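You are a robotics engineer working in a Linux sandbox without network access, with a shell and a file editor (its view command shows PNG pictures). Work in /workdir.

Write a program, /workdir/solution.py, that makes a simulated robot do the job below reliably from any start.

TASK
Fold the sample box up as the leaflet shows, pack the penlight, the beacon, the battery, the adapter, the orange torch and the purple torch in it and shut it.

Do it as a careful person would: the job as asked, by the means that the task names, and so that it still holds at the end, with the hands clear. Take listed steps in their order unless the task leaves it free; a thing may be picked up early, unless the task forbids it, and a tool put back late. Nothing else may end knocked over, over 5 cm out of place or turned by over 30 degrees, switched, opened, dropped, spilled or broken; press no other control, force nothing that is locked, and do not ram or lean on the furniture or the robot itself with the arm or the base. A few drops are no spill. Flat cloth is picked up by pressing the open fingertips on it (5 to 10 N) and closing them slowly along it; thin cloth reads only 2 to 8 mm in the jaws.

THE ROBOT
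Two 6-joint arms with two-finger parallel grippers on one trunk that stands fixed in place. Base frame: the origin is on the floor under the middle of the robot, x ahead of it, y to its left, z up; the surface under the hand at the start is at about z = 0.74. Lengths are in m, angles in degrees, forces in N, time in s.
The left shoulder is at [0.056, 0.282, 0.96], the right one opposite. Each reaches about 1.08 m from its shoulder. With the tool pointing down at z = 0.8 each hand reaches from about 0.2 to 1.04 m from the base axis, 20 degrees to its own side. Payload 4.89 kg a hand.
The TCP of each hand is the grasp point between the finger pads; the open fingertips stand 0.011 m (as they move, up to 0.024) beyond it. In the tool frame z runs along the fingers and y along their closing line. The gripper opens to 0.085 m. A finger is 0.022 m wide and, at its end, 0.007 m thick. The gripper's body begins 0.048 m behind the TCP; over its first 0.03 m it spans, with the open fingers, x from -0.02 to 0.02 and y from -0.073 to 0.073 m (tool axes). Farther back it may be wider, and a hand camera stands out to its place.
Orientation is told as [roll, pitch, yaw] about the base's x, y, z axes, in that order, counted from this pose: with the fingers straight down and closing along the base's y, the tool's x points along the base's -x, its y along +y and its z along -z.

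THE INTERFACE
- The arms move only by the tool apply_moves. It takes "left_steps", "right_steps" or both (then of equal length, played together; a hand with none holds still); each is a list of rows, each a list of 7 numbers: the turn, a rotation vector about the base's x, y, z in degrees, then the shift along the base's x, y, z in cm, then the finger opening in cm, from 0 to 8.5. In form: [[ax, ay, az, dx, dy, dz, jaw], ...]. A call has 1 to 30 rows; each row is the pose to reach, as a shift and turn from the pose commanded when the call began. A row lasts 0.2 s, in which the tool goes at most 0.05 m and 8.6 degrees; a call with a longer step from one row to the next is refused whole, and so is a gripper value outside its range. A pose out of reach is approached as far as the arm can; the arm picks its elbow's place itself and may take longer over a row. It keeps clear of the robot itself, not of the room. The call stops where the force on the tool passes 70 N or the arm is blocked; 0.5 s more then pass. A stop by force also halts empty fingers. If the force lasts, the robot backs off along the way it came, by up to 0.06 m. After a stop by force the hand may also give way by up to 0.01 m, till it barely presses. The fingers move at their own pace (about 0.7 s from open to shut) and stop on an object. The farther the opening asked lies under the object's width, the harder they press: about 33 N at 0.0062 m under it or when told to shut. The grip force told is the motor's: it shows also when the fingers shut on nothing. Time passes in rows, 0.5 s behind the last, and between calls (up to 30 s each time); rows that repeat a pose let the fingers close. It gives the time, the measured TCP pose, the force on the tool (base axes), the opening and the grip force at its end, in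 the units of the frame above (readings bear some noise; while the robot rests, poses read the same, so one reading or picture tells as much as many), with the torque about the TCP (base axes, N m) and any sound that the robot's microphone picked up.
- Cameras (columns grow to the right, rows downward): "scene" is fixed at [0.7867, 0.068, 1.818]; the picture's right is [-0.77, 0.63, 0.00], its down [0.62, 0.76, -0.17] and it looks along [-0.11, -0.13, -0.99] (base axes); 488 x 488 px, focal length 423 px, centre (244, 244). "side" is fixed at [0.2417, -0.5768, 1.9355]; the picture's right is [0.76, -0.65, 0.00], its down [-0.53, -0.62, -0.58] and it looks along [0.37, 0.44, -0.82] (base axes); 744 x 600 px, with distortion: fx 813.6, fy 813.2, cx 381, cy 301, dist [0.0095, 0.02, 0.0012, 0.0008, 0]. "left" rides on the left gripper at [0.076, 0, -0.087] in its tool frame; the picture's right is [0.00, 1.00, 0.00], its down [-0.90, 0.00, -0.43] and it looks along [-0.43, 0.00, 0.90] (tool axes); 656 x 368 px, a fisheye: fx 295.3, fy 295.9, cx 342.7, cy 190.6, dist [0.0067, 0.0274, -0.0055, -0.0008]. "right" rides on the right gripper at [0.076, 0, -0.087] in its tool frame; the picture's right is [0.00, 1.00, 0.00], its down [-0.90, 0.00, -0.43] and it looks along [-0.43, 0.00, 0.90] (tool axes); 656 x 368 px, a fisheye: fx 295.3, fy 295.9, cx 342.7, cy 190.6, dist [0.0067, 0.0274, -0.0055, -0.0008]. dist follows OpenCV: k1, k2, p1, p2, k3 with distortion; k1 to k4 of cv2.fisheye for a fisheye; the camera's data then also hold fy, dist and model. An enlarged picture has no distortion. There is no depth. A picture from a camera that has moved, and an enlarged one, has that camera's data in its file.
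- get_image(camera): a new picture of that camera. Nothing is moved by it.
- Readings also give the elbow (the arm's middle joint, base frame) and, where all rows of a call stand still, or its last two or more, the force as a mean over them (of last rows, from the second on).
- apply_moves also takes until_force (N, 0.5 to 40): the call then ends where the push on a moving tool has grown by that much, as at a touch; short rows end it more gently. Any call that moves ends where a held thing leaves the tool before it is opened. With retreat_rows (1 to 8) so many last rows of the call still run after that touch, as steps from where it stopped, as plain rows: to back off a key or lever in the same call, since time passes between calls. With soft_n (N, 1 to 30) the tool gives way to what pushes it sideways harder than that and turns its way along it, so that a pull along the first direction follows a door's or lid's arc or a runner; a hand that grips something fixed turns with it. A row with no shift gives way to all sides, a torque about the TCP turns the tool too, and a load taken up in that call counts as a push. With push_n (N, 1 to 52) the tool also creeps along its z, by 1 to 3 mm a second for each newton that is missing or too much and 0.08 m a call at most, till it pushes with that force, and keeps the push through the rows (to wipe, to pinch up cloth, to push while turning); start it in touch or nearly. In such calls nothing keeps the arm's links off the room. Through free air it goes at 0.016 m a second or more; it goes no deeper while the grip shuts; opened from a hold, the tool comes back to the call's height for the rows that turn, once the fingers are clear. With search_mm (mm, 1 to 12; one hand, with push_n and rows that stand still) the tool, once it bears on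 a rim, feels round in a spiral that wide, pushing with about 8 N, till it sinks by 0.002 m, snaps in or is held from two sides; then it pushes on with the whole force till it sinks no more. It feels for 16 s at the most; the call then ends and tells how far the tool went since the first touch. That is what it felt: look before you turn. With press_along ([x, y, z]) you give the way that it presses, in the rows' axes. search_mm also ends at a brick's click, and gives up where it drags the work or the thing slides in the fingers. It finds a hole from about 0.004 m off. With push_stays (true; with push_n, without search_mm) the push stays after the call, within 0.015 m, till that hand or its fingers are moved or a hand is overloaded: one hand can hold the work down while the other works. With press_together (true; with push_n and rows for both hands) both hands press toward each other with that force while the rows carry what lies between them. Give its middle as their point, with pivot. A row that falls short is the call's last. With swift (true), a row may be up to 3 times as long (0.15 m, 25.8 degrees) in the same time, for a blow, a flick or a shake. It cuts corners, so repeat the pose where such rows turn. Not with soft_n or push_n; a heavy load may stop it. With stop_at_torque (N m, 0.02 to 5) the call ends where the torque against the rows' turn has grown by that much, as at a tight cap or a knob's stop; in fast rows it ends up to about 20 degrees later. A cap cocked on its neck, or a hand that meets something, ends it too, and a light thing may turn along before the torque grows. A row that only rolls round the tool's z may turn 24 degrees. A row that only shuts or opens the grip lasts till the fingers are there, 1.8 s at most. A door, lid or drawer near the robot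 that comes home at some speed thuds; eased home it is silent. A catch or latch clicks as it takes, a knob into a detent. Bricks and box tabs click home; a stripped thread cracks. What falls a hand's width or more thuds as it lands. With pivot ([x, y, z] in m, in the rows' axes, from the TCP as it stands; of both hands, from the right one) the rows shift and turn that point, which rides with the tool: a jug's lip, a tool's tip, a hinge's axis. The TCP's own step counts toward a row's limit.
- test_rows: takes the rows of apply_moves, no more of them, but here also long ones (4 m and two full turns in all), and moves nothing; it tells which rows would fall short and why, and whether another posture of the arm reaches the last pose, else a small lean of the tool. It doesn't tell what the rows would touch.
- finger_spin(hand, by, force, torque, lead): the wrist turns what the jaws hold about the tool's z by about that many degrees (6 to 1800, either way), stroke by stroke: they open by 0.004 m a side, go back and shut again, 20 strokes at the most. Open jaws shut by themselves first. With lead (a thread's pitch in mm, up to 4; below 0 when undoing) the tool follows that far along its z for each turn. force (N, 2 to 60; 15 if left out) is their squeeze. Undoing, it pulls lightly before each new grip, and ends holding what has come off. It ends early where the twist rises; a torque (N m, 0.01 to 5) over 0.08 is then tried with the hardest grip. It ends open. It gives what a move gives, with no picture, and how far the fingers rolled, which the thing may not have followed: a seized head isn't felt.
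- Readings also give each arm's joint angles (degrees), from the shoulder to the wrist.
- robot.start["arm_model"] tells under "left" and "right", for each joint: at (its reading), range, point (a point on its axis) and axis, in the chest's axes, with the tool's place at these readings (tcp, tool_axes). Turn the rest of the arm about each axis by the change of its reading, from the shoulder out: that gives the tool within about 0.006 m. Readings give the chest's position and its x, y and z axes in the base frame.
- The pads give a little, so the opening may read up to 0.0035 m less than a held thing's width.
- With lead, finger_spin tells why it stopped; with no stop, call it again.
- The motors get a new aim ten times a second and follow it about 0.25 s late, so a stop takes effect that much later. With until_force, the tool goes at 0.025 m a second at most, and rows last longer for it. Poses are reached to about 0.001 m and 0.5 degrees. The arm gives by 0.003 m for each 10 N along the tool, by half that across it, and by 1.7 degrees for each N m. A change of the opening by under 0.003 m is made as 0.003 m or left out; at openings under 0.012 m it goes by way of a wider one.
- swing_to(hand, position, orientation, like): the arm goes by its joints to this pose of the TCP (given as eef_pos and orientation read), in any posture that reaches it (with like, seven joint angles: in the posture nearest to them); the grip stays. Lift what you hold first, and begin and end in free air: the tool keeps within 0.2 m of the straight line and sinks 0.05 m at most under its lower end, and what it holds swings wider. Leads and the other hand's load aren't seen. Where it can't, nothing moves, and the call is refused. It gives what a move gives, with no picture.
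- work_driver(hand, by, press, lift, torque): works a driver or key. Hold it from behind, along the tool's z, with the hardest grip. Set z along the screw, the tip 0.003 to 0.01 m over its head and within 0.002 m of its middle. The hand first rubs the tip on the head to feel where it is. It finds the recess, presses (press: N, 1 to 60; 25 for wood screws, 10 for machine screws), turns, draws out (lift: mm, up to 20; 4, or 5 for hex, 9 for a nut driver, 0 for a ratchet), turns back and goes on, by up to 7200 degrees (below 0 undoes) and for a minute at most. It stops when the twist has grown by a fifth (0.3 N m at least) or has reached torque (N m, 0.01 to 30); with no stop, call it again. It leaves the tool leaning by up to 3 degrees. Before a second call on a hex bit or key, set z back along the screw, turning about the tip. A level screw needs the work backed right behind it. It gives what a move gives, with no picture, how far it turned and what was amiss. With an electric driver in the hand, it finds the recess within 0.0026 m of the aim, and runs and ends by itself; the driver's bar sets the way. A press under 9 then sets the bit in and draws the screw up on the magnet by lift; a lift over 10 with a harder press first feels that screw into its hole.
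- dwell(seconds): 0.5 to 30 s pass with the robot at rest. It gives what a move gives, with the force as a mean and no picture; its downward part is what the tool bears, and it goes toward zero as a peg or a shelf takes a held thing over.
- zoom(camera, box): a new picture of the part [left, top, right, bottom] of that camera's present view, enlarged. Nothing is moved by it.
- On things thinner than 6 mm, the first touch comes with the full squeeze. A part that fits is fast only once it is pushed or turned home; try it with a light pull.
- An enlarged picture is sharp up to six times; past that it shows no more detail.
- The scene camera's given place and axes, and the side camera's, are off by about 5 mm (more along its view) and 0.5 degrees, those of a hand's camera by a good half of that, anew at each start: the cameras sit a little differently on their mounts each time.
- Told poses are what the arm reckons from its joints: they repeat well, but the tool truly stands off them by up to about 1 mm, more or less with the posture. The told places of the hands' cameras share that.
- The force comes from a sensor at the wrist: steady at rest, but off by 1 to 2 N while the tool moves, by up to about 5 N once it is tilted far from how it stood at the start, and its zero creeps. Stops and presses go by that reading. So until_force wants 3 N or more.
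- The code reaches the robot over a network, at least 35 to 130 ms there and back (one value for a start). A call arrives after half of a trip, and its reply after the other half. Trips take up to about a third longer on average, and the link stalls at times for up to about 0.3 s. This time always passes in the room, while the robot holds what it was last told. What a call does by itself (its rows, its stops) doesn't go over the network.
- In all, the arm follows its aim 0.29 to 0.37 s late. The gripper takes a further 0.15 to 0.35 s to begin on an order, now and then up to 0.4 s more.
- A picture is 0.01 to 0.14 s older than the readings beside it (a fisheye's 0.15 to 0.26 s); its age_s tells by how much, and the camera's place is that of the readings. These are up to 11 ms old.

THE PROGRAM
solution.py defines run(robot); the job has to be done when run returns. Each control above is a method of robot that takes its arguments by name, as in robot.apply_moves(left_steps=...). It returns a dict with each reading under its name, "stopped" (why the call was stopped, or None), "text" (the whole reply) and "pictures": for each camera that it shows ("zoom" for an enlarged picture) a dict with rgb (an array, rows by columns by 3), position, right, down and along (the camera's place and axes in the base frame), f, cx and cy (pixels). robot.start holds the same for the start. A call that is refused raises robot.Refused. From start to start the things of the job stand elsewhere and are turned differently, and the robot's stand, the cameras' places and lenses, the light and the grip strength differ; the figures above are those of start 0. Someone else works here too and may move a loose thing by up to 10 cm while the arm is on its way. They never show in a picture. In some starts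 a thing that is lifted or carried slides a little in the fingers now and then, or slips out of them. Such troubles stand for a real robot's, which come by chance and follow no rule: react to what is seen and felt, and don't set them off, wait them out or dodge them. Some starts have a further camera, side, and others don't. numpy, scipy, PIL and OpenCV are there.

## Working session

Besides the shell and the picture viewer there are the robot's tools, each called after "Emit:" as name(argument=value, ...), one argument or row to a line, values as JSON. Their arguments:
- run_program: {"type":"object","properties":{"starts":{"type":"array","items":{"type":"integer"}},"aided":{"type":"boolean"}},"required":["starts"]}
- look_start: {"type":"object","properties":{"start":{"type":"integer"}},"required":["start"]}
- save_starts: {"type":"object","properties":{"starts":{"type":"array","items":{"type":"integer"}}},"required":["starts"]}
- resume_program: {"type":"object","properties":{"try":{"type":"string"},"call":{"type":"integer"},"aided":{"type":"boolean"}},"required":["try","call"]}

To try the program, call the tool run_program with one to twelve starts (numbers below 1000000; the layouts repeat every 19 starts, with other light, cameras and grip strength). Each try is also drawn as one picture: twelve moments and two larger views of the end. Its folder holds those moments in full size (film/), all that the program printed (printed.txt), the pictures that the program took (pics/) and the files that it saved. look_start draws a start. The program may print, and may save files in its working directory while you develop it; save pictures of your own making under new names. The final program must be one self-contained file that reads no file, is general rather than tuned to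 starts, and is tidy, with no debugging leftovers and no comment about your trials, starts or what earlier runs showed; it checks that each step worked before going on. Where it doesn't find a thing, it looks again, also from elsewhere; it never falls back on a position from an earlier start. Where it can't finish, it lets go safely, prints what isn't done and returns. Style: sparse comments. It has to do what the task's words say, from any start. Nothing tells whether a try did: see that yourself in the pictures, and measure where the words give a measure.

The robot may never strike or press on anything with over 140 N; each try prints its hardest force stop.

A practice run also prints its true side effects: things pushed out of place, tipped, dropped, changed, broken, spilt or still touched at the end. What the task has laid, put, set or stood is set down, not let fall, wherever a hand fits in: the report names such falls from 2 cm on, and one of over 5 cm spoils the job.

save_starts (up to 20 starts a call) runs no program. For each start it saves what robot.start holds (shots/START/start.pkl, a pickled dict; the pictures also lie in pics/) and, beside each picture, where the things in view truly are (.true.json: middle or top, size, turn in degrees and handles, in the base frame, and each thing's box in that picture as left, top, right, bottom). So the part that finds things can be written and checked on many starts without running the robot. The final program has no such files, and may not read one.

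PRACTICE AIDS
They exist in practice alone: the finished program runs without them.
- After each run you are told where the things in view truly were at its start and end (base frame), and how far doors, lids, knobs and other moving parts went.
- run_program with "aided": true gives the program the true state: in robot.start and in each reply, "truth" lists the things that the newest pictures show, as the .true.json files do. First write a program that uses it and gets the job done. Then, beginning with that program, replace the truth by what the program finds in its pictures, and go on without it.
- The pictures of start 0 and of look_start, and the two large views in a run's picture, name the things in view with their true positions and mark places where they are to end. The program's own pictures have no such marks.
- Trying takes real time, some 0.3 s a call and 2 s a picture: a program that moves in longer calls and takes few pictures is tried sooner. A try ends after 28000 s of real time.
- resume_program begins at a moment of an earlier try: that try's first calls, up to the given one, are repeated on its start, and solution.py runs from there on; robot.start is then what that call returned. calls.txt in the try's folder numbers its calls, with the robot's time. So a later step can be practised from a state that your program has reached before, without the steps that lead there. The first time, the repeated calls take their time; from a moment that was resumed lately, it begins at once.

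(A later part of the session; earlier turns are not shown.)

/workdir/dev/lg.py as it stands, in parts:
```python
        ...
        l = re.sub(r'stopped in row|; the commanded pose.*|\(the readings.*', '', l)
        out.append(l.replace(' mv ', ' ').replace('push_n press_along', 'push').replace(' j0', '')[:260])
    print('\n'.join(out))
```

```bash
cd /workdir/dev; sed -n '/\[187 /,/\[208 /p' ../runs/049_start5/log.txt | sed 's/  */ /g; s/push_n press_along/push/' | cut -c1-130; sed -n '/\[174 /,/\[192 /p' ../runs/049_start3/log.txt | sed 's/  */ /g; s/push_n press_along/push/' | cut -c1-130;  python3 - <<'E'
import cv2,numpy as np,glob
ims=[cv2.imread(f) for f in sorted(glob.glob(f'/workdir/runs/049_start5/film/*.png'))[-2:]]
cv2.imwrite('/workdir/tmp/a.png',np.hstack([cv2.resize(i[:,120:520],(600,600)) for i in ims]))
E
```

```text
[187 402s] mv r 10 tip [ -0.6 199.4 19.2] f [ 0.5 -0. 0.4] j30
[188 404s] mv r 6 tip [ -0.1 199.3 9. ] f [ 0.4 -0.2 1.8] j30 until_force
[189 405s] mv r 5 tip [ 0.5 199.4 8. ] f [-5. -8. 39.6] j32 push
[190 406s] mv r 3 tip [ 0.1 199.4 8.1] f [-3.1 -3.4 41.3] j32 push push_stays
[191 409s] mv l 5 tip [ 20. 330.8 139.1] f [-0.3 -0.4 0.3] j0 o [-3. -3.5 41.2]
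[193 410s] locate [722.1 -11.9 -21.1] err [2. 0.9] m258 c0 nbe=95/94 fbe=94/95
[194 414s] mv l 11 tip [136.6 214.8 9.5] f [-0.7 -0.1 -0.3] j0 o [ -1. -12.9 42.8]
[195 416s] mv l 7 tip [137.2 215.1 0.9] f [-0.5 0. 0.6] j0 until_force o [ -1.1 -13.1 42.8]
[196 417s] mv l 8 tip [136.4 214.9 1.7] f [-0.9 -0.4 0.3] j0 until_force o [ -1.5 -13.4 43.3]
[197 418s] mv l 5 tip [135.3 215.9 2.8] f [18.9 1.5 0.4] j0 push o [ -3.1 -11.9 43.4]
[198 420s] mv l 3 tip [132.4 216.4 11.2] f [19.1 3. -1.5] j0 push o [ -3.7 -11.7 43.8]
[199 421s] mv l 4 tip [118.5 214.9 21.2] f [-0.7 -0.1 0.2] j0 push o [ -2.8 -10.5 42.7]
[200 422s] mv l 2 tip [105.2 214.9 17.8] f [-0.5 0. -0.2] j0 push o [ -2.8 -10.3 42.5]
[200 422s] peel edge 1.3 end -19.6/53
[201 425s] mv l 12 tip [138. 274.8 5.7] f [-0.6 -0.4 0.1] j0 o [ -2.9 -10.3 42.6]
[202 430s] mv l 18 tip [ 63.7 274.8 14.6] f [-0.6 0.4 0.6] j0 o [-3.4 -8.4 42.7]
[204 442s] mv l 6 tip [105.5 275.1 27.4] f [-1.2 -0.4 0.2] j0 o [-2.9 -7.5 42. ]
[205 443s] mv l 3 tip [106.2 275.1 68.3] f [-1. -0.3 0.3] j0 o [-2.8 -7.7 42.8]
[206 445s] STOP stopped in row 7 (right hand): the force on the tool passed its limit at 70 N (the readings are from after the sto
[206 445s] mv l 10 tip [-10.3 241.2 57.5] f [-3.5 6.8 0.4] j0
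[206 445s] FAILED the left arm stopped: stopped in row 7 (right hand): the force on the tool passed its limit at 70 N (the reading
[207 448s] mv l 5 tip [ -7.9 238.3 156.9] f [-0.7 -0.3 0.3] j0
[208 450s] mv r 5 tip [-13.5 195.6 104.4] f [-2.1 -0.8 -2.5] j29
[174 384s] mv l 7 tip [136.8 214.9 9.5] f [ 0.1 -0.4 1. ] j0 o [-5. -0.6 41.2]
[175 386s] mv l 7 tip [137. 214.6 0.6] f [-0.3 -0.2 1.9] j0 until_force o [-5. -0.4 41.2]
[176 388s] mv l 8 tip [133.8 214.7 0.7] f [ 0.6 -0.3 0.1] j0 until_force o [-5.3 -0.2 41.2]
[177 389s] mv l 5 tip [133.3 215.3 2.7] f [22.2 -3.6 -0.6] j0 push o [-6. -0.4 42.1]
[178 391s] mv l 3 tip [132.7 215.2 10.2] f [19.4 -3.2 -1.4] j0 push o [-5.6 -0.7 41.6]
[179 392s] mv l 4 tip [124.3 215. 27.1] f [17. -2.1 7.3] j0 push o [-5.5 -0.6 41.6]
[180 393s] mv l 2 tip [113.9 215.1 28.1] f [ 8.1 -0.9 4.3] j0 push o [-5.7 -0.4 41.9]
[180 393s] peel edge -0.7 end -6.2/52
[181 396s] mv l 11 tip [136.4 275.1 4.6] f [ 0.2 -1.2 0.5] j0 o [-5.3 -0.5 41. ]
[182 401s] mv l 18 tip [ 65. 274.5 16.9] f [ 4.2 -0.3 2.9] j0 o [-5.3 -0.3 41.5]
[184 413s] mv l 6 tip [105.5 275.2 28.1] f [-0.5 -0.6 0.3] j0 o [-5.3 -0.3 41.7]
[185 415s] mv l 3 tip [106.2 274.7 68.5] f [ 0.3 -1. -0.4] j0 o [-5.3 -0.2 41.2]
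[186 417s] mv l 10 tip [-137.5 215.1 9.3] f [ 0.2 -0.4 0.7] j0 o [-6.4 -0.9 41.7]
[187 419s] mv l 7 tip [-137.5 214.9 0.5] f [-0.7 -0.3 2.6] j0 until_force o [-5.8 -0.7 41.4]
[188 420s] mv l 8 tip [-136.6 214.8 0.4] f [ 1.7 -0.3 1.4] j0 until_force o [-6. -0.6 41.4]
[189 422s] mv l 5 tip [-131.4 215.1 0.8] f [-18.5 -0.7 5.2] j0 push o [-2.1 -0. 40. ]
[190 424s] mv l 3 tip [-132. 215.7 7.9] f [-17.8 -0.8 -1.1] j0 push o [-0.8 0.1 40.9]
[191 425s] mv l 5 tip [-122.9 215.5 26.2] f [-17.1 3. 6.3] j0 push o [-0.2 -0.4 41. ]
[192 426s] mv l 2 tip [-114.8 214.9 31. ] f [-10. -0.1 5.9] j0 push o [-0.4 -0.4 41.3]
```

View /workdir/tmp/a.png

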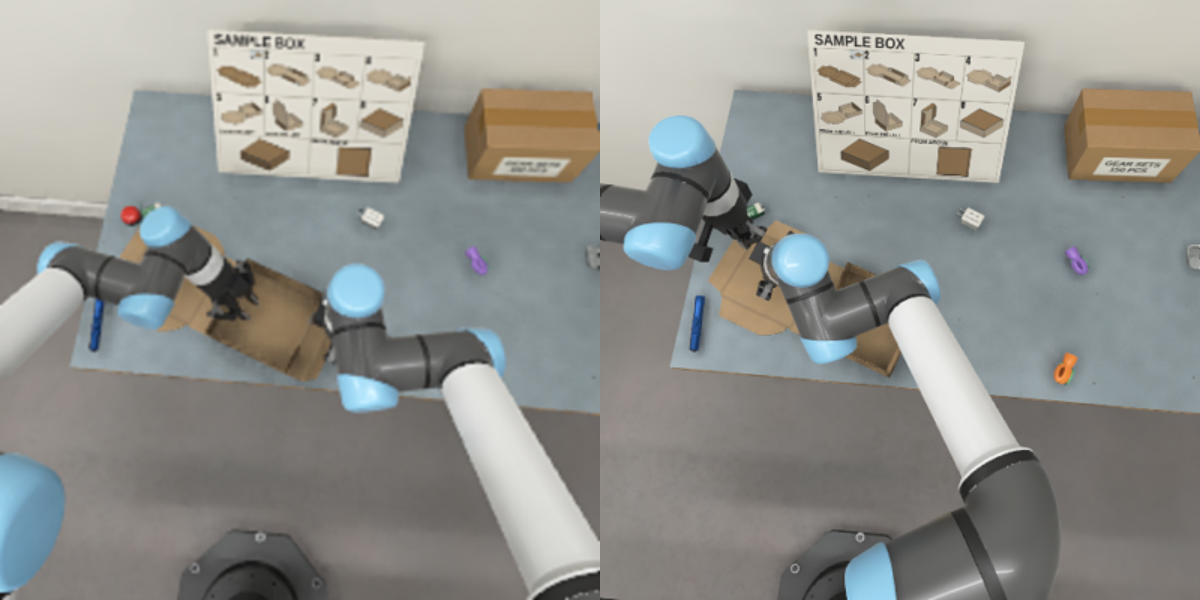

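```bash
cd /workdir; ls dev; wc -l dev/*.py
```

```text
a_geo.py
b_vis.py
build.py
c_items.py
d_arm.py
e1.py
e10.py
e11.py
e12.py
e13.py
e14.py
e15.py
e2.py
e3.py
e4.py
e5.py
e6.py
e7.py
e8.py
e9.py
e_bench.py
f_carry.py
g_fold.py
h_run.py
lg.py
lib.py
m.py
mk.sh
prim.py
t1.py
t2.py
t3.py
t4.py
t5.py
t6.py
t7.py
t8.py
tr.py
x1.py
z_dbg.py
   145 dev/a_geo.py
   156 dev/b_vis.py
    13 dev/build.py
    77 dev/c_items.py
   141 dev/d_arm.py
    21 dev/e1.py
    16 dev/e10.py
    19 dev/e11.py
    16 dev/e12.py
    17 dev/e13.py
    30 dev/e14.py
    34 dev/e15.py
    29 dev/e2.py
    19 dev/e3.py
    16 dev/e4.py
     3 dev/e5.py
    17 dev/e6.py
    15 dev/e7.py
    15 dev/e8.py
    10 dev/e9.py
   127 dev/e_bench.py
   253 dev/f_carry.py
   291 dev/g_fold.py
    29 dev/h_run.py
    28 dev/lg.py
    94 dev/lib.py
    15 dev/m.py
   227 dev/prim.py
    21 dev/t1.py
    19 dev/t2.py
    22 dev/t3.py
    18 dev/t4.py
    21 dev/t5.py
    14 dev/t6.py
     9 dev/t7.py
    16 dev/t8.py
    25 dev/tr.py
    19 dev/x1.py
    96 dev/z_dbg.py
  2153 total
```

```bash
cd /workdir/dev; cat a_geo.py b_vis.py
```

```text
"""Fold the sample box as its leaflet shows, pack the six samples and shut it."""
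from collections import namedtuple

import cv2
import numpy as np
from scipy.ndimage import maximum_filter1d
from scipy.spatial.distance import cdist
from scipy.spatial.transform import Rotation

HANDS = ('left', 'right')
TABLE = 0.74
CARD = 0.003
UP = np.array([0.0, 0.0, 1.0])
FINGERS_DOWN = np.diag([-1.0, 1.0, -1.0])

# Box frame: origin under the middle of the base, y towards the lid, x away from the robot.
SIDE_X, EAR_Y, WALL_Y, WALL = 0.0865, 0.088, 0.0916, 0.049
LID_Y, LID, WING_X, FLAP = 0.1405, 0.173, 0.082, 0.040
FLAP_Y, FRONT_EDGE, RIM = LID_Y + LID, -0.1925, 0.052


class Failed(Exception):
    pass


def vec(*values):
    return np.array(values, float)


def cos_sin(degrees):
    return np.cos(np.radians(degrees)), np.sin(np.radians(degrees))


def turn(axis, degrees):
    return Rotation.from_rotvec(vec(*axis) * np.radians(degrees)).as_matrix()


def make_panels():
    """name -> (parent, a point of its crease, the way out from the crease, outline), lying flat."""
    def both(*half):
        return list(half) + [(-x, y) for x, y in half[::-1]]

    panels = {
        'base': (None, None, None, both((SIDE_X, -WALL_Y), (SIDE_X, WALL_Y))),
        'front': ('base', (0, -WALL_Y), (0, -1), both((0.087, -WALL_Y), (0.087, -0.1406))),
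        'top': ('front', (0, -0.1406), (0, -1), both((0.083, -0.1406), (0.083, -0.1475))),
        'inner': ('top', (0, -0.1475), (0, -1), both(
            (0.083, -0.1475), (0.080, FRONT_EDGE), (0.065, FRONT_EDGE), (0.064, -0.196),
            (0.030, -0.196), (0.029, FRONT_EDGE))),
        'back': ('base', (0, WALL_Y), (0, 1), both((0.0855, WALL_Y), (0.0855, LID_Y))),
        'lid': ('back', (0, LID_Y), (0, 1), both((WING_X, LID_Y), (WING_X, FLAP_Y))),
        'flap': ('lid', (0, FLAP_Y), (0, 1), both((0.076, FLAP_Y), (0.065, FLAP_Y + FLAP))),
    }
    for s, where in ((-1, 'near '), (1, 'far ')):
        def mirrored(*outline):
            return [(s * x, y) for x, y in outline]

        edge = SIDE_X + WALL
        panels[where + 'side'] = ('base', (s * SIDE_X, 0), (s, 0), mirrored(
            (SIDE_X, -EAR_Y), (edge, -EAR_Y), (edge, EAR_Y), (SIDE_X, EAR_Y)))
        for way, name, end in ((-1, 'front ear', 0.1465), (1, 'back ear', 0.143)):
            panels[where + name] = (where + 'side', (0, way * EAR_Y), (0, way), mirrored(
                (0.0885, way * EAR_Y), (0.134, way * EAR_Y), (0.134, way * (end - 0.02)),
                (0.124, way * end), (0.0885, way * end)))
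        panels[where + 'wing'] = ('lid', (s * WING_X, 0), (s, 0), mirrored(
            (WING_X, 0.1465), (0.0907, 0.148), (0.099, 0.1535), (0.107, 0.1625), (0.114, 0.1745),
            (0.122, 0.1925), (0.122, 0.292), (WING_X, 0.306)))
    return panels


PANELS = make_panels()


def placements(folds):
    """name -> (rotation, shift) that take a panel from its flat place to its folded one."""
    placed = {}
    for name, (parent, crease, out, _) in PANELS.items():
        if parent is None:
            placed[name] = np.eye(3), np.zeros(3)
            continue
        pivot, bend = vec(*crease, CARD / 2), turn((out[1], -out[0], 0), folds.get(name, 0))
        rotation, shift = placed[parent]
        placed[name] = rotation @ bend, shift + rotation @ (pivot - bend @ pivot)
    return placed


def outline_samples():
    """Points round both faces of each panel, with the outline's direction at each."""
    names, points, tangents, faces = [], [], [], []
    for name, (*_, outline) in PANELS.items():
        for z in (0, CARD):
            corners = np.array([(x, y, z) for x, y in outline])
            first = len(points)
            for a, b in zip(corners, np.roll(corners, -1, 0)):
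                count = int(np.linalg.norm(b - a) / 0.004) + 1
                points += [a + (b - a) * k / count for k in range(count)]
                tangents += [(b - a) / np.linalg.norm(b - a)] * count
            names += [name] * (len(points) - first)
            faces.append(slice(first, len(points)))
    return np.array(names), np.array(points), np.array(tangents), faces


OWNER, OUTLINE, TANGENT, FACES = outline_samples()
MEMBERS = {name: np.flatnonzero(OWNER == name) for name in PANELS}


class Box:
    """Where the box lies and how far each crease is folded."""

    def __init__(self, x, y, yaw, folds):
        self.pose, self.folds = vec(x, y, yaw), dict(folds)
        c, s = cos_sin(yaw)
        self.handed = 1 if c > 0 else -1
        self.origin = vec(x, y, TABLE)
        self.axes = np.array([(c * self.handed, s * self.handed, 0), (-s, c, 0), UP]).T

    def world(self, point):
        return self.origin + np.asarray(point, float) @ self.axes.T

    def local(self, point):
        return (np.asarray(point, float) - self.origin) @ self.axes

    def tool(self, yaw=0, lean_y=0, lean_x=0):
        """Fingers down, closing along y at yaw 0, the gripper's body leaning towards +y and +x."""
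        rotation = turn((0, 1, 0), lean_x) @ turn((1, 0, 0), -lean_y) @ turn(UP, yaw)
        return self.axes @ rotation @ FINGERS_DOWN @ np.diag([1, self.handed, 1])

    def folded(self, flat=OUTLINE):
        points = np.empty_like(flat)
        for name, (rotation, shift) in placements(self.folds).items():
            points[MEMBERS[name]] = flat[MEMBERS[name]] @ rotation.T + shift
        return self.world(points)

    def surface(self):
        """Points spread over all panels."""
        points = self.folded()
        rings = [points[index].mean(0) * (1 - scale) + points[index] * scale
                 for index in MEMBERS.values() for scale in (1, 0.6, 0.2)]
        return np.vstack(rings)[::5]

    def with_folds(self, changes):
        return Box(*self.pose, {**self.folds, **changes})

    def shifted(self, by):
        return Box(*(self.pose + (*by, 0)), self.folds)


# Colours are log ratios less those of the table: warm is red over blue, green is green over both.
CARD_WARM = 0.54


class Camera:
    """What is learnt of a hand camera: the table's colour in it and how it sits on its mount."""

    def __init__(self):
        self.table, self.mount = None, np.zeros(6)


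class View:
    def __init__(self, picture, camera):
        self.data, self.camera = picture, camera
        self.axes = np.array([picture['right'], picture['down'], picture['along']], float)
        self.position = np.array(picture['position'], float)
        log = np.log(cv2.GaussianBlur(picture['rgb'].astype(np.float32), (0, 0), 0.8) + 4)
        red, green, blue = cv2.split(log)
        self.colour = np.dstack([red - blue, green - (red + blue) / 2, (red + green + blue) / 3])
        self.size = self.colour.shape[:2]
        if camera.table is None:
            camera.table = self.table_colour()
        self.colour -= camera.table
        warm, green, light = cv2.split(self.colour)
        neutral = (abs(green) < 0.09) & (light > -1.0)
        self.card = neutral & (warm > CARD_WARM * 0.6) & (warm < CARD_WARM * 1.5)
        self.table = neutral & (abs(warm) < 0.085)

    def table_colour(self):
        """The bluest colour that covers much of the work area."""
        grid = np.mgrid[0.5:1:0.005, -0.5:0.4:0.005].reshape(2, -1).T
        seen = self.sample(self.colour, self.project(np.c_[grid, np.full(len(grid), TABLE)]))
        seen = seen[seen[:, 2] > np.log(60)]
        counts, edges = np.histogram(seen[:, 0], np.arange(-1, 1, 0.04))
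        warm = edges[np.argmax(counts > 0.3 * counts.max())] + 0.03
        return np.median(seen[abs(seen[:, 0] - warm) < 0.07], 0)

    def project(self, points, mount=None):
        mount = self.camera.mount if mount is None else mount
        ray = ((points - self.position) @ self.axes.T - mount[:3]) @ Rotation.from_rotvec(mount[3:]).as_matrix()
        radius = np.hypot(ray[..., 0], ray[..., 1]) + 1e-9
        angle = np.minimum(np.arctan2(radius, ray[..., 2]), 1.5)
        scale = angle * np.polyval([*self.data['dist'][::-1], 1], angle ** 2) / radius
        return np.stack([self.data['cx'] + self.data['f'] * scale * ray[..., 0],
                         self.data['cy'] + self.data['fy'] * scale * ray[..., 1]], -1)

    @staticmethod
    def sample(image, pixels):
        """The image's values at these pixels, 0 outside it."""
        flat = pixels.reshape(-1, 2).astype(np.float32)
        padded = np.resize(flat, (len(flat) // 1000 + 1, 1000, 2))
        values = cv2.remap(image.astype(np.float32), padded, None, cv2.INTER_LINEAR)
        return values.reshape(-1, *image.shape[2:])[:len(flat)].reshape(*pixels.shape[:-1], *image.shape[2:])

    def plan(self, image, corner, shape, cell, height):
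        """The image as seen from straight above on a level plane; rows run along x."""
        cells = np.moveaxis(np.indices(shape), 0, -1) * cell + corner
        return self.sample(image, self.project(np.dstack([cells, np.full(shape, TABLE + height)])))

    def silhouette(self, box, zoom=1):
        pixels = (self.project(box.folded()) + 0.5) * zoom - 0.5
        fixed = np.round(pixels * 8).astype(np.int32)
        mask = np.zeros(np.multiply(self.size, zoom), np.uint8)
        for under, over in zip(FACES[::2], FACES[1::2]):
            a, b = fixed[under], fixed[over]
            for shape in (a, b, *np.stack([a, b, np.roll(b, -1, 0), np.roll(a, -1, 0)], 1)):
                cv2.fillPoly(mask, [shape], 1, shift=3)
        return mask

    def mismatch(self, box):
        inside = self.silhouette(box) > 0
        return (inside & self.table).sum() + (~inside & self.card).sum()

    def edges(self, box, reach):
        """Pair the box's silhouette with the card's edge against the table, up to reach pixels off."""
        pixels = self.project(box.folded())
        along = self.project(box.folded(OUTLINE + TANGENT * 0.001)) - pixels
        normal = along[:, ::-1] * (1, -1) / (np.linalg.norm(along, axis=1, keepdims=True) + 1e-9)
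        mask = self.silhouette(box, 3)

        def covered(offset):
            return self.sample(mask, (pixels + normal * offset + 0.5) * 3 - 0.5) > 0.5

        normal *= np.where(covered(0.7), -1, 1)[:, None]
        index = np.flatnonzero(~covered(0.7) & ~covered(5) & covered(-0.7) & covered(-5))
        steps = np.arange(-reach - 4, reach + 4.1, 0.5)
        probes = pixels[index, None] + normal[index, None] * steps[:, None]
        card, table = self.sample(self.card, probes), self.sample(self.table, probes)
        warm = self.sample(self.colour[..., 0], probes) - CARD_WARM / 2
        here, after = warm[:, 8:-8], warm[:, 9:-7]
        crossing = (here > 0) & (after <= 0) & (card[:, :-16] > 0.5) & (table[:, 16:] > 0.5)
        offsets = np.where(crossing, steps[8:-8] + 0.5 * here / np.maximum(here - after, 1e-6), np.inf)
        offset = offsets[np.arange(len(index)), np.argmin(abs(offsets), 1)]
        found = np.isfinite(offset)
        contradicted = ~found & ((table[:, 0] > 0.5) | (card[:, -1] > 0.5))
        kept = index[found]
        return kept, normal[kept], pixels[kept] + normal[kept] * offset[found, None], contradicted.sum()


def search_box(views, folds, yaws):
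    """The place and turn at which the box's footprint best covers the card in these views."""
    cell, corner, shape, half = 0.004, vec(0.0, -0.9), (350, 450), 80
    evidence = sum(view.plan(view.card * 1.0 - view.table, corner, shape, cell, 0.01) for view in views)
    evidence = np.clip(evidence, -1, 1).astype(np.float32)
    best = (-np.inf, None)
    for yaw in yaws:
        points = Box(0, 0, yaw, folds).folded()[:, :2]
        middle = (points.min(0) + points.max(0)) / 2
        inside = np.zeros((2 * half + 1, 2 * half + 1), np.uint8)
        for face in FACES:
            cv2.fillPoly(inside, [np.round((points[face] - middle)[:, ::-1] / cell + half).astype(np.int32)], 1)
        pattern = 2.0 * inside - cv2.dilate(inside, np.ones((11, 11)))
        scores = cv2.matchTemplate(evidence, pattern.astype(np.float32), cv2.TM_CCORR)
        at = np.unravel_index(scores.argmax(), scores.shape)
        if scores[at] > best[0]:
            best = scores[at], Box(*(corner + (np.add(at, half)) * cell - middle), yaw, folds)
    return best[1]


def fit_box(views, box, loose=(), calibrate=False, slack=0.03):
    """Refine the box's pose, its loose creases and, if asked, the cameras' mounts; None if it won't fit."""
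    cameras = list(dict.fromkeys(view.camera for view in views)) if calibrate else []
    prior = np.r_[box.pose, [box.folds.get(name, 0) for name in loose], np.zeros(6 * len(cameras))]
    spread = np.r_[slack, slack, 8, [10] * len(loose), ([0.003] * 3 + [0.005] * 3) * len(cameras)]

    def unpack(state):
        values = prior + state * spread
        mounts = dict(zip(cameras, values[3 + len(loose):].reshape(-1, 6)))
        return Box(*values[:3], {**box.folds, **dict(zip(loose, values[3:]))}), mounts

    def misfit(state):
        guess, mounts = unpack(state)
        points = guess.folded()
        return np.concatenate([((view.project(points[index], mounts.get(view.camera)) - edge) * normal).sum(1)
                               for view, (index, normal, edge, _) in zip(views, pairs)])

    state, fitted, unit = np.zeros(len(prior)), box, np.eye(len(prior))
    for reach in (24, 12, 6, 3):
        pairs = [view.edges(fitted, reach) for view in views]
        slopes = np.array([misfit(state + step * 0.01) - misfit(state - step * 0.01) for step in unit]).T * 50
        for _ in range(4):
            residual = misfit(state)
            weights = 0.25 / (1 + (residual * 4 / reach) ** 2)
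            knowledge = slopes.T * weights @ slopes + unit
            state = state - np.linalg.solve(knowledge, slopes.T * weights @ residual + state)
        fitted, mounts = unpack(state)
        for camera, mount in mounts.items():
            camera.mount = mount
    matched, contradicted = sum(len(pair[0]) for pair in pairs), sum(pair[3] for pair in pairs)
    own = 3 + len(loose)
    error = np.sqrt(np.diag(np.linalg.inv(knowledge[:own, :own])))[:3] * spread[:3]
    fit_box.info = (matched, contradicted, error * (1e3, 1e3, 1), np.sqrt(np.mean(residual ** 2)), pairs) #DBG
    sure = matched > 5 * contradicted and max(error[:2]) < 0.0015 and error[2] < 0.8
    return fitted if sure else None
```

```bash
cd /workdir/dev; cat c_items.py d_arm.py e_bench.py
```

```text
# patch: length and width of the coloured part; width: in the jaws; slot: x, y and tool yaw in the box
Kind = namedtuple('Kind', 'patch height width slot')
KINDS = {
    'penlight': Kind((0.115, 0.019), 0.018, 0.019, (0.0, 0.064, 0)),
    'beacon': Kind((0.042, 0.042), 0.026, 0.044, (0.010, -0.053, 90)),
    'battery': Kind((0.046, 0.026), 0.017, 0.026, (0.047, -0.016, 0)),
    'adapter': Kind((0.044, 0.034), 0.022, 0.034, (-0.034, -0.020, 0)),
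    'orange torch': Kind((0.063, 0.032), 0.026, 0.025, (-0.037, 0.025, 0)),
    'purple torch': Kind((0.063, 0.032), 0.026, 0.025, (0.037, 0.025, 0)),
}
TORCH_HEAD = 0.02
# axis points to the narrower end; doubt is how far the patch's size is off, slant allowed for
Sighting = namedtuple('Sighting', 'centre axis slant doubt')


def disc(cells):
    return cv2.getStructuringElement(cv2.MORPH_ELLIPSE, (2 * cells + 1, 2 * cells + 1))


def item_masks(colour):
    warm, green, light = cv2.split(colour)
    masks = {
        'penlight': (warm < -0.45) & (abs(green) < 0.14) & (light < 0.15),
        'beacon': (warm > 0.6) & (green < -0.22),
        'orange torch': (warm > 0.95) & (green > -0.12) & (green < 0.2),
        'purple torch': (abs(warm + 0.1) < 0.3) & (green < -0.19),
        'battery': (abs(warm) < 0.35) & (green > 0.15),
        'adapter': (abs(warm - 0.16) < 0.09) & (abs(green) < 0.07) & (light > 0.1),
    }
    masks = {name: (mask & (light > -1.5)).astype(np.uint8) for name, mask in masks.items()}
    white = cv2.morphologyEx(masks['adapter'], cv2.MORPH_OPEN, disc(1))
    levers = cv2.dilate(masks['orange torch'] | masks['purple torch'], disc(5))
    label = cv2.morphologyEx(masks['battery'] & (1 - levers), cv2.MORPH_CLOSE, disc(4))
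    label = cv2.morphologyEx(label, cv2.MORPH_OPEN, disc(3))
    _, parts = cv2.connectedComponents(white)
    cap = np.isin(parts, parts[cv2.dilate(label, disc(2)) & white > 0]) & cv2.dilate(label, disc(9))
    masks['battery'], masks['adapter'] = label | cap, white & (1 - cap)
    return masks


def measure_patch(kind, cells, eye, height):
    """A patch of colour, given as places on a level plane at that height, taken for an item."""
    drop = eye[2] - TABLE - height
    cells = cells + (eye[:2] - cells) * (kind.height / 2 - height) / drop
    centre, size, angle = cv2.minAreaRect(cells.astype(np.float32) * 1000)
    centre, size = np.divide(centre, 1000), np.divide(size, 1000) + 0.001
    axis = vec(*cos_sin(angle + 90 * (size[1] > size[0])))
    if (cells.mean(0) - centre) @ axis > 0:
        axis = -axis
    slant = np.linalg.norm(centre - eye[:2]) / drop
    excess = np.sort(size)[::-1] - kind.patch
    doubt = max(-excess.min(), excess.max() - kind.height * slant, 0)
    measure_patch.sizes[slant] = np.sort(size)[::-1] #DBG
    return Sighting(centre, axis, slant, doubt)
measure_patch.sizes = {} #DBG


def sight_items(view):
    """name -> the patches in this view that have the item's colour and about its size."""
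    cell, height = 0.0015, 0.013
    reach = min(0.5, 1.3 * (view.position[2] - TABLE))
    corner, shape = view.position[:2] - reach, (int(2 * reach / cell),) * 2
    colour = view.plan(view.colour + (0, 0, 9), corner, shape, cell, height) - np.float32((0, 0, 9))
    unseen = cv2.dilate((colour[..., 2] < -8).astype(np.uint8), disc(2))
    found = {name: [] for name in KINDS}
    for name, mask in item_masks(colour).items():
        mask = cv2.morphologyEx(cv2.morphologyEx(mask, cv2.MORPH_CLOSE, disc(3)), cv2.MORPH_OPEN, disc(2))
        for contour in cv2.findContours(mask, cv2.RETR_EXTERNAL, cv2.CHAIN_APPROX_NONE)[0]:
            if len(contour) < 30:
                continue
            cells = np.argwhere(cv2.fillPoly(np.zeros_like(mask), [contour], 1))
            sighting = measure_patch(KINDS[name], cells * cell + corner, view.position, height)
            if sighting.doubt < 0.012 and sighting.slant < 1.2 and not unseen[tuple(cells.T)].any():
                found[name].append(sighting)
    return found


Pose = namedtuple('Pose', 'position rotation jaw')
PAD = 0.011


def finger_reach(jaw):
    """How far the fingertips stand beyond the TCP."""
    return 0.0102 + 0.013 * np.sqrt(max(0, 1 - (jaw / 0.085) ** 2))


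def tip_pose(point, rotation, jaw=0):
    return Pose(point - rotation[:, 2] * finger_reach(jaw), rotation, jaw)


def raised(pose, by):
    return pose._replace(position=pose.position + UP * by)


def attitude(pose):
    return Rotation.from_matrix(pose.rotation @ FINGERS_DOWN).as_rotvec()


def turn_between(a, b):
    return np.degrees(np.linalg.norm(attitude(b) - attitude(a)))


def blend(a, b, share):
    """Turns go by way of the fingers-down pose, which keeps the wrist off its limits."""
    rotation = Rotation.from_rotvec(attitude(a) * (1 - share) + attitude(b) * share).as_matrix()
    return Pose(a.position * (1 - share) + b.position * share, rotation @ FINGERS_DOWN, b.jaw)


def hand_points(pose, load):
    """Points on the underside of the fingers, what they hold, the knuckles, the body and the camera."""
    half, reach = pose.jaw / 2, finger_reach(pose.jaw)
    levels = ((0, max(PAD, load), half + 0.007, reach), (0, 0.018, half + 0.028, -0.02),
              (0, 0.04, 0.055, -0.06), (0.076, 0.02, 0.02, -0.07))
    points = [(x + a * dx, b * dy, z) for x, dx, dy, z in levels
              for a in (-1, -0.5, 0, 0.5, 1) for b in (-1, 0, 1)]
    return pose.position + np.array(points) @ pose.rotation.T


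def overlap(pose, obstacles, margin, load=0):
    """How far the hand has to rise to be above the obstacle points that come within margin of it."""
    hand = hand_points(pose, load)
    near = cdist(hand[:, :2], obstacles[:, :2]) < margin
    return np.where(near, obstacles[:, 2] - hand[:, 2:], -1).max()


class Arm:
    def __init__(self, robot, side):
        self.robot, self.side, self.camera, self.clicks = robot, side, Camera(), 0
        self.outward = 1 if side == 'left' else -1
        self.shoulder = vec(0.06, 0.42 * self.outward, 0.96)
        self.read(robot.start)
        self.aim = Pose(self.position, self.rotation, min(self.opening, 0.085))

    def read(self, reply):
        self.position, self.force = vec(*reply[self.side + '_eef_pos']), vec(*reply[self.side + '_contact_force'])
        self.rotation = Rotation.from_euler('xyz', reply[self.side + '_orientation'], True).as_matrix() @ FINGERS_DOWN
        self.opening = reply[self.side + '_opening']
        self.tip = self.position + self.rotation[:, 2] * finger_reach(self.opening)
        self.clicks += reply.get('text', '').partition('heard')[2].partition('\n')[0].count('click')

    def spare_reach(self, pose):
        along = pose.rotation[:, 2]
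        wrist = pose.position - 0.242 * along - self.shoulder
        bearing = np.arctan2(wrist[1], wrist[0]) + self.outward * np.arcsin(0.133 / np.hypot(*wrist[:2]))
        ahead = vec(np.cos(bearing), np.sin(bearing), 0)
        link = np.cross(np.cross(ahead, UP), along)
        wrist -= 0.1 * link / np.linalg.norm(link) * np.sign(link @ ahead)
        return 0.817 - np.hypot(wrist @ ahead, wrist[2])

    def reachable(self, pose):
        """The pose, leant towards the shoulder if it is out of reach otherwise."""
        axis = np.cross(pose.position - self.shoulder, UP)
        for degrees in range(0, 31, 2):
            leant = pose._replace(rotation=turn(axis / np.linalg.norm(axis), degrees) @ pose.rotation)
            if self.spare_reach(leant) > 0.005:
                break
        return leant

    def sync(self, loaded=False):
        """Take the measured pose for the commanded one, less what the arm gives under its load."""
        along = self.rotation[:, 2]
        give = 0.00015 * (self.force + along * (self.force @ along)) * loaded
        self.aim = Pose(self.position - give, self.rotation, self.aim.jaw)

    def send(self, rows, **how):
        steps = [[*Rotation.from_matrix(row.rotation @ self.aim.rotation.T).as_rotvec(degrees=True).tolist(),
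                  *((row.position - self.aim.position) * 100).tolist(), float(row.jaw * 100)] for row in rows]
        reply = self.robot.apply_moves(**{self.side + '_steps': steps}, **how)
        self.read(reply)
        self.aim, stopped = rows[-1], reply['stopped']
        if not stopped and 'push_n' not in how and np.linalg.norm(self.position - self.aim.position) > 0.015:
            stopped = 'it fell short'
        if stopped or 'push_n' in how:
            self.sync(loaded=not stopped)
        return stopped

    def move(self, *poses, step=0.045, rest=0, **how):
        """Go through the poses; True if a touch that was asked for ended it."""
        rows = []
        for a, b in zip((self.aim, *poses), poses):
            count = int(max(np.linalg.norm(b.position - a.position) / step, turn_between(a, b) / 8.4)) + 1
            rows += [blend(a, b, (k + 1) / count) for k in range(count)]
        rows += rows[-1:] * rest
        for first in range(0, len(rows), 30):
            batch = rows[first:first + 30]
            stopped = self.send(batch, **how)
            if not stopped:
                continue
            if 'held thing' in stopped:
                reached = np.argmin([np.linalg.norm(row.position - self.position) for row in batch])
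                return self.move(*rows[first + reached:], step=step, **how)
            if 'until_force' in how and 'as was asked' in stopped:
                return True
            raise Failed(f'the {self.side} arm stopped: {stopped}')
        return False

    def touch(self, pose, force=4, step=0.004):
        return self.move(pose, step=step, until_force=force)

    def press(self, force, way, *poses, **how):
        self.move(*poses or [self.aim], rest=0 if poses else 4, push_n=force, press_along=way.tolist(), **how)

    def withdraw(self, *poses, step=0.015):
        """Move out of a loaded touch into free air."""
        self.move(*poses, step=step, rest=1)
        self.sync()

    def set_jaw(self, jaw):
        self.move(self.aim._replace(jaw=min(jaw, 0.085)), rest=1)

    def wait(self, seconds):
        self.read(self.robot.dwell(seconds=seconds))

    def look(self):
        self.wait(0.5)
        return View(self.robot.get_image(camera=self.side)['pictures'][self.side], self.camera)


MAP_CORNER, MAP_SHAPE, MAP_CELL = vec(0.3, -0.8), (225, 375), 0.004
SIDES, WINGS = ('near side', 'far side'), ('near wing', 'far wing')
LID_UP = {'back': 40, 'lid': 1, 'flap': 46, 'near wing': 93, 'far wing': 93}


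class Bench:
    """The two arms, and what is known of the box, the items and the bare table."""

    def __init__(self, robot):
        self.robot, self.arms = robot, [Arm(robot, side) for side in HANDS]
        self.box, self.items, self.bare = None, {}, np.zeros(MAP_SHAPE, bool)

    @property
    def front(self):
        return self.arms[self.box.handed > 0]

    @property
    def back(self):
        return self.arms[self.box.handed < 0]

    def other(self, arm):
        return self.arms[arm is self.arms[0]]

    def at(self, point, tool, jaw=0):
        return tip_pose(self.box.world(point), tool, jaw)

    def offset(self, pose, by):
        return pose._replace(position=pose.position + self.box.axes @ by)

    def expect(self, folds):
        self.box = self.box.with_folds(folds)

    def travel(self, arm, goal, load=0):
        """Go up, across and down, over the box and on the robot's side of the leaflet."""
        start, obstacles = arm.aim, self.box.surface()
        corners = np.array([start.position, start.position, goal.position, goal.position])[:, :2]
        if np.linalg.norm(corners[3] - corners[0]) > 0.1:
            corners[1:3, 0] = np.minimum(corners[1:3, 0], self.box.pose[0] + 0.1)
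        run = np.r_[0, np.cumsum(np.linalg.norm(np.diff(corners, axis=0), axis=1) + 1e-6)]
        count = int(max(run[-1] / 0.035, turn_between(start, goal) / 8)) + 1
        path = [start] + [blend(start, goal, (k + 1) / count) for k in range(count)]
        for k, pose in enumerate(path[1:], 1):
            pose.position[:2] = [np.interp(run[-1] * k / count, run, corners[:, i]) for i in (0, 1)]
        heights = [max(pose.position[2] + max(overlap(pose, obstacles, 0.025, load) + 0.015 + 0.008 * (load > 0), 0), TABLE + 0.075)
                   for pose in path]
        path = [raised(pose, height - pose.position[2]) for pose, height in zip(path, maximum_filter1d(heights, 3))]
        arm.move(*map(arm.reachable, path), goal)

    def hover(self, arm, point, yaw=0):
        self.travel(arm, arm.reachable(self.at(point, self.box.tool(yaw))))

    def park(self, arm):
        point = (-0.02, -0.30, 0.18) if arm is self.front else (-0.02, 0.40, 0.24)
        if np.linalg.norm(self.box.local(arm.tip) - point) > 0.04:
            self.hover(arm, point)

    def note(self, views):
        """Map the bare table and keep the best sighting of each item in these views."""
        seen = [sight_items(view) for view in views]
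        for name in KINDS:
            sightings = [sighting for found in seen for sighting in found[name]]
            if sightings:
                self.items[name] = min(sightings, key=lambda sighting: sighting.doubt + 0.004 * sighting.slant)
        for view in views:
            self.bare |= view.plan(view.table, MAP_CORNER, MAP_SHAPE, MAP_CELL, 0) > 0.5

    def locate(self, *arms, unknown=(), slack=0.03):
        """Fit the box to new views; the unknown creases may be at any angle. Gives the views."""
        for _ in range(3):
            views, box = [arm.look() for arm in arms], self.box
            for name in unknown:
                box = min((box.with_folds({name: angle}) for angle in (box.folds[name], *range(0, 101, 10))),
                          key=lambda guess: sum(view.mismatch(guess) for view in views))
            loose = [name for name, angle in box.folds.items() if angle not in (0, 90) or name in unknown]
            box = (fit_box(views, box, loose, slack=slack)
                   or fit_box(views, search_box(views, box.folds, box.pose[2] + np.arange(-45, 46, 3)), loose))
            if box:
                self.box = box
                return views
            for arm in arms:
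                arm.move(arm.reachable(raised(arm.aim, 0.05)))
        raise Failed('the box is not to be seen')

    def hold(self, arm, y, force):
        """Pin the box to the table at y, leaning away from the other hand, which checks the place."""
        way, helper = (-1 if arm is self.front else 1), self.other(arm)
        for _ in range(3):
            tool = self.box.tool(-90 * way, lean_y=26 * way)
            self.travel(arm, self.at((0, y, 0.018), tool, 0.03))
            touched = arm.touch(self.at((0, y, -0.004), tool, 0.03))
            if touched:
                arm.press(force, -UP)
                eased = arm.aim._replace(position=arm.aim.position + arm.force * (0.0003, 0.0003, 0))
                arm.press(force, -UP, eased, eased, eased, push_stays=True)
            self.hover(helper, (0.02, y - 0.13 * way, 0.14))
            self.locate(helper)
            if np.linalg.norm(self.box.local(arm.tip) - (0, y, 0.005)) < 0.009:
                return
            self.let_go(arm)
        raise Failed('the box could not be held down')

    def let_go(self, arm):
        arm.withdraw(raised(arm.aim, 0.07), step=0.02)


def find_blank(bench):
    """Find the blank, then view it from several sides to learn how the cameras sit."""
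    views = [View(bench.robot.start['pictures'][arm.side], arm.camera) for arm in bench.arms]
    for x, y in ((0.6, 0.3), (0.72, 0.2), (0.5, 0.2), (0.6, 0.4)):
        bench.box = fit_box(views, search_box(views, {}, range(-180, 180, 3)), calibrate=True)
        if bench.box:
            for arm in bench.arms:
                bench.park(arm)
                views.append(arm.look())
            for arm, point, yaw in ((bench.front, (0.02, -0.02, 0.14), 0), (bench.front, (0, -0.12, 0.15), 90),
                                    (bench.back, (0, 0.27, 0.15), -90), (bench.back, (0.02, 0.18, 0.14), 0)):
                bench.hover(arm, point, yaw)
                views.append(arm.look())
            bench.box = fit_box(views, bench.box, calibrate=True)
        if bench.box:
            return bench.note(views)
        for arm in bench.arms:
            arm.move(Pose(vec(x, y * arm.outward, TABLE + 0.3), FINGERS_DOWN, 0))
        views = [arm.look() for arm in bench.arms]
    raise Failed('the blank is not to be seen')
```

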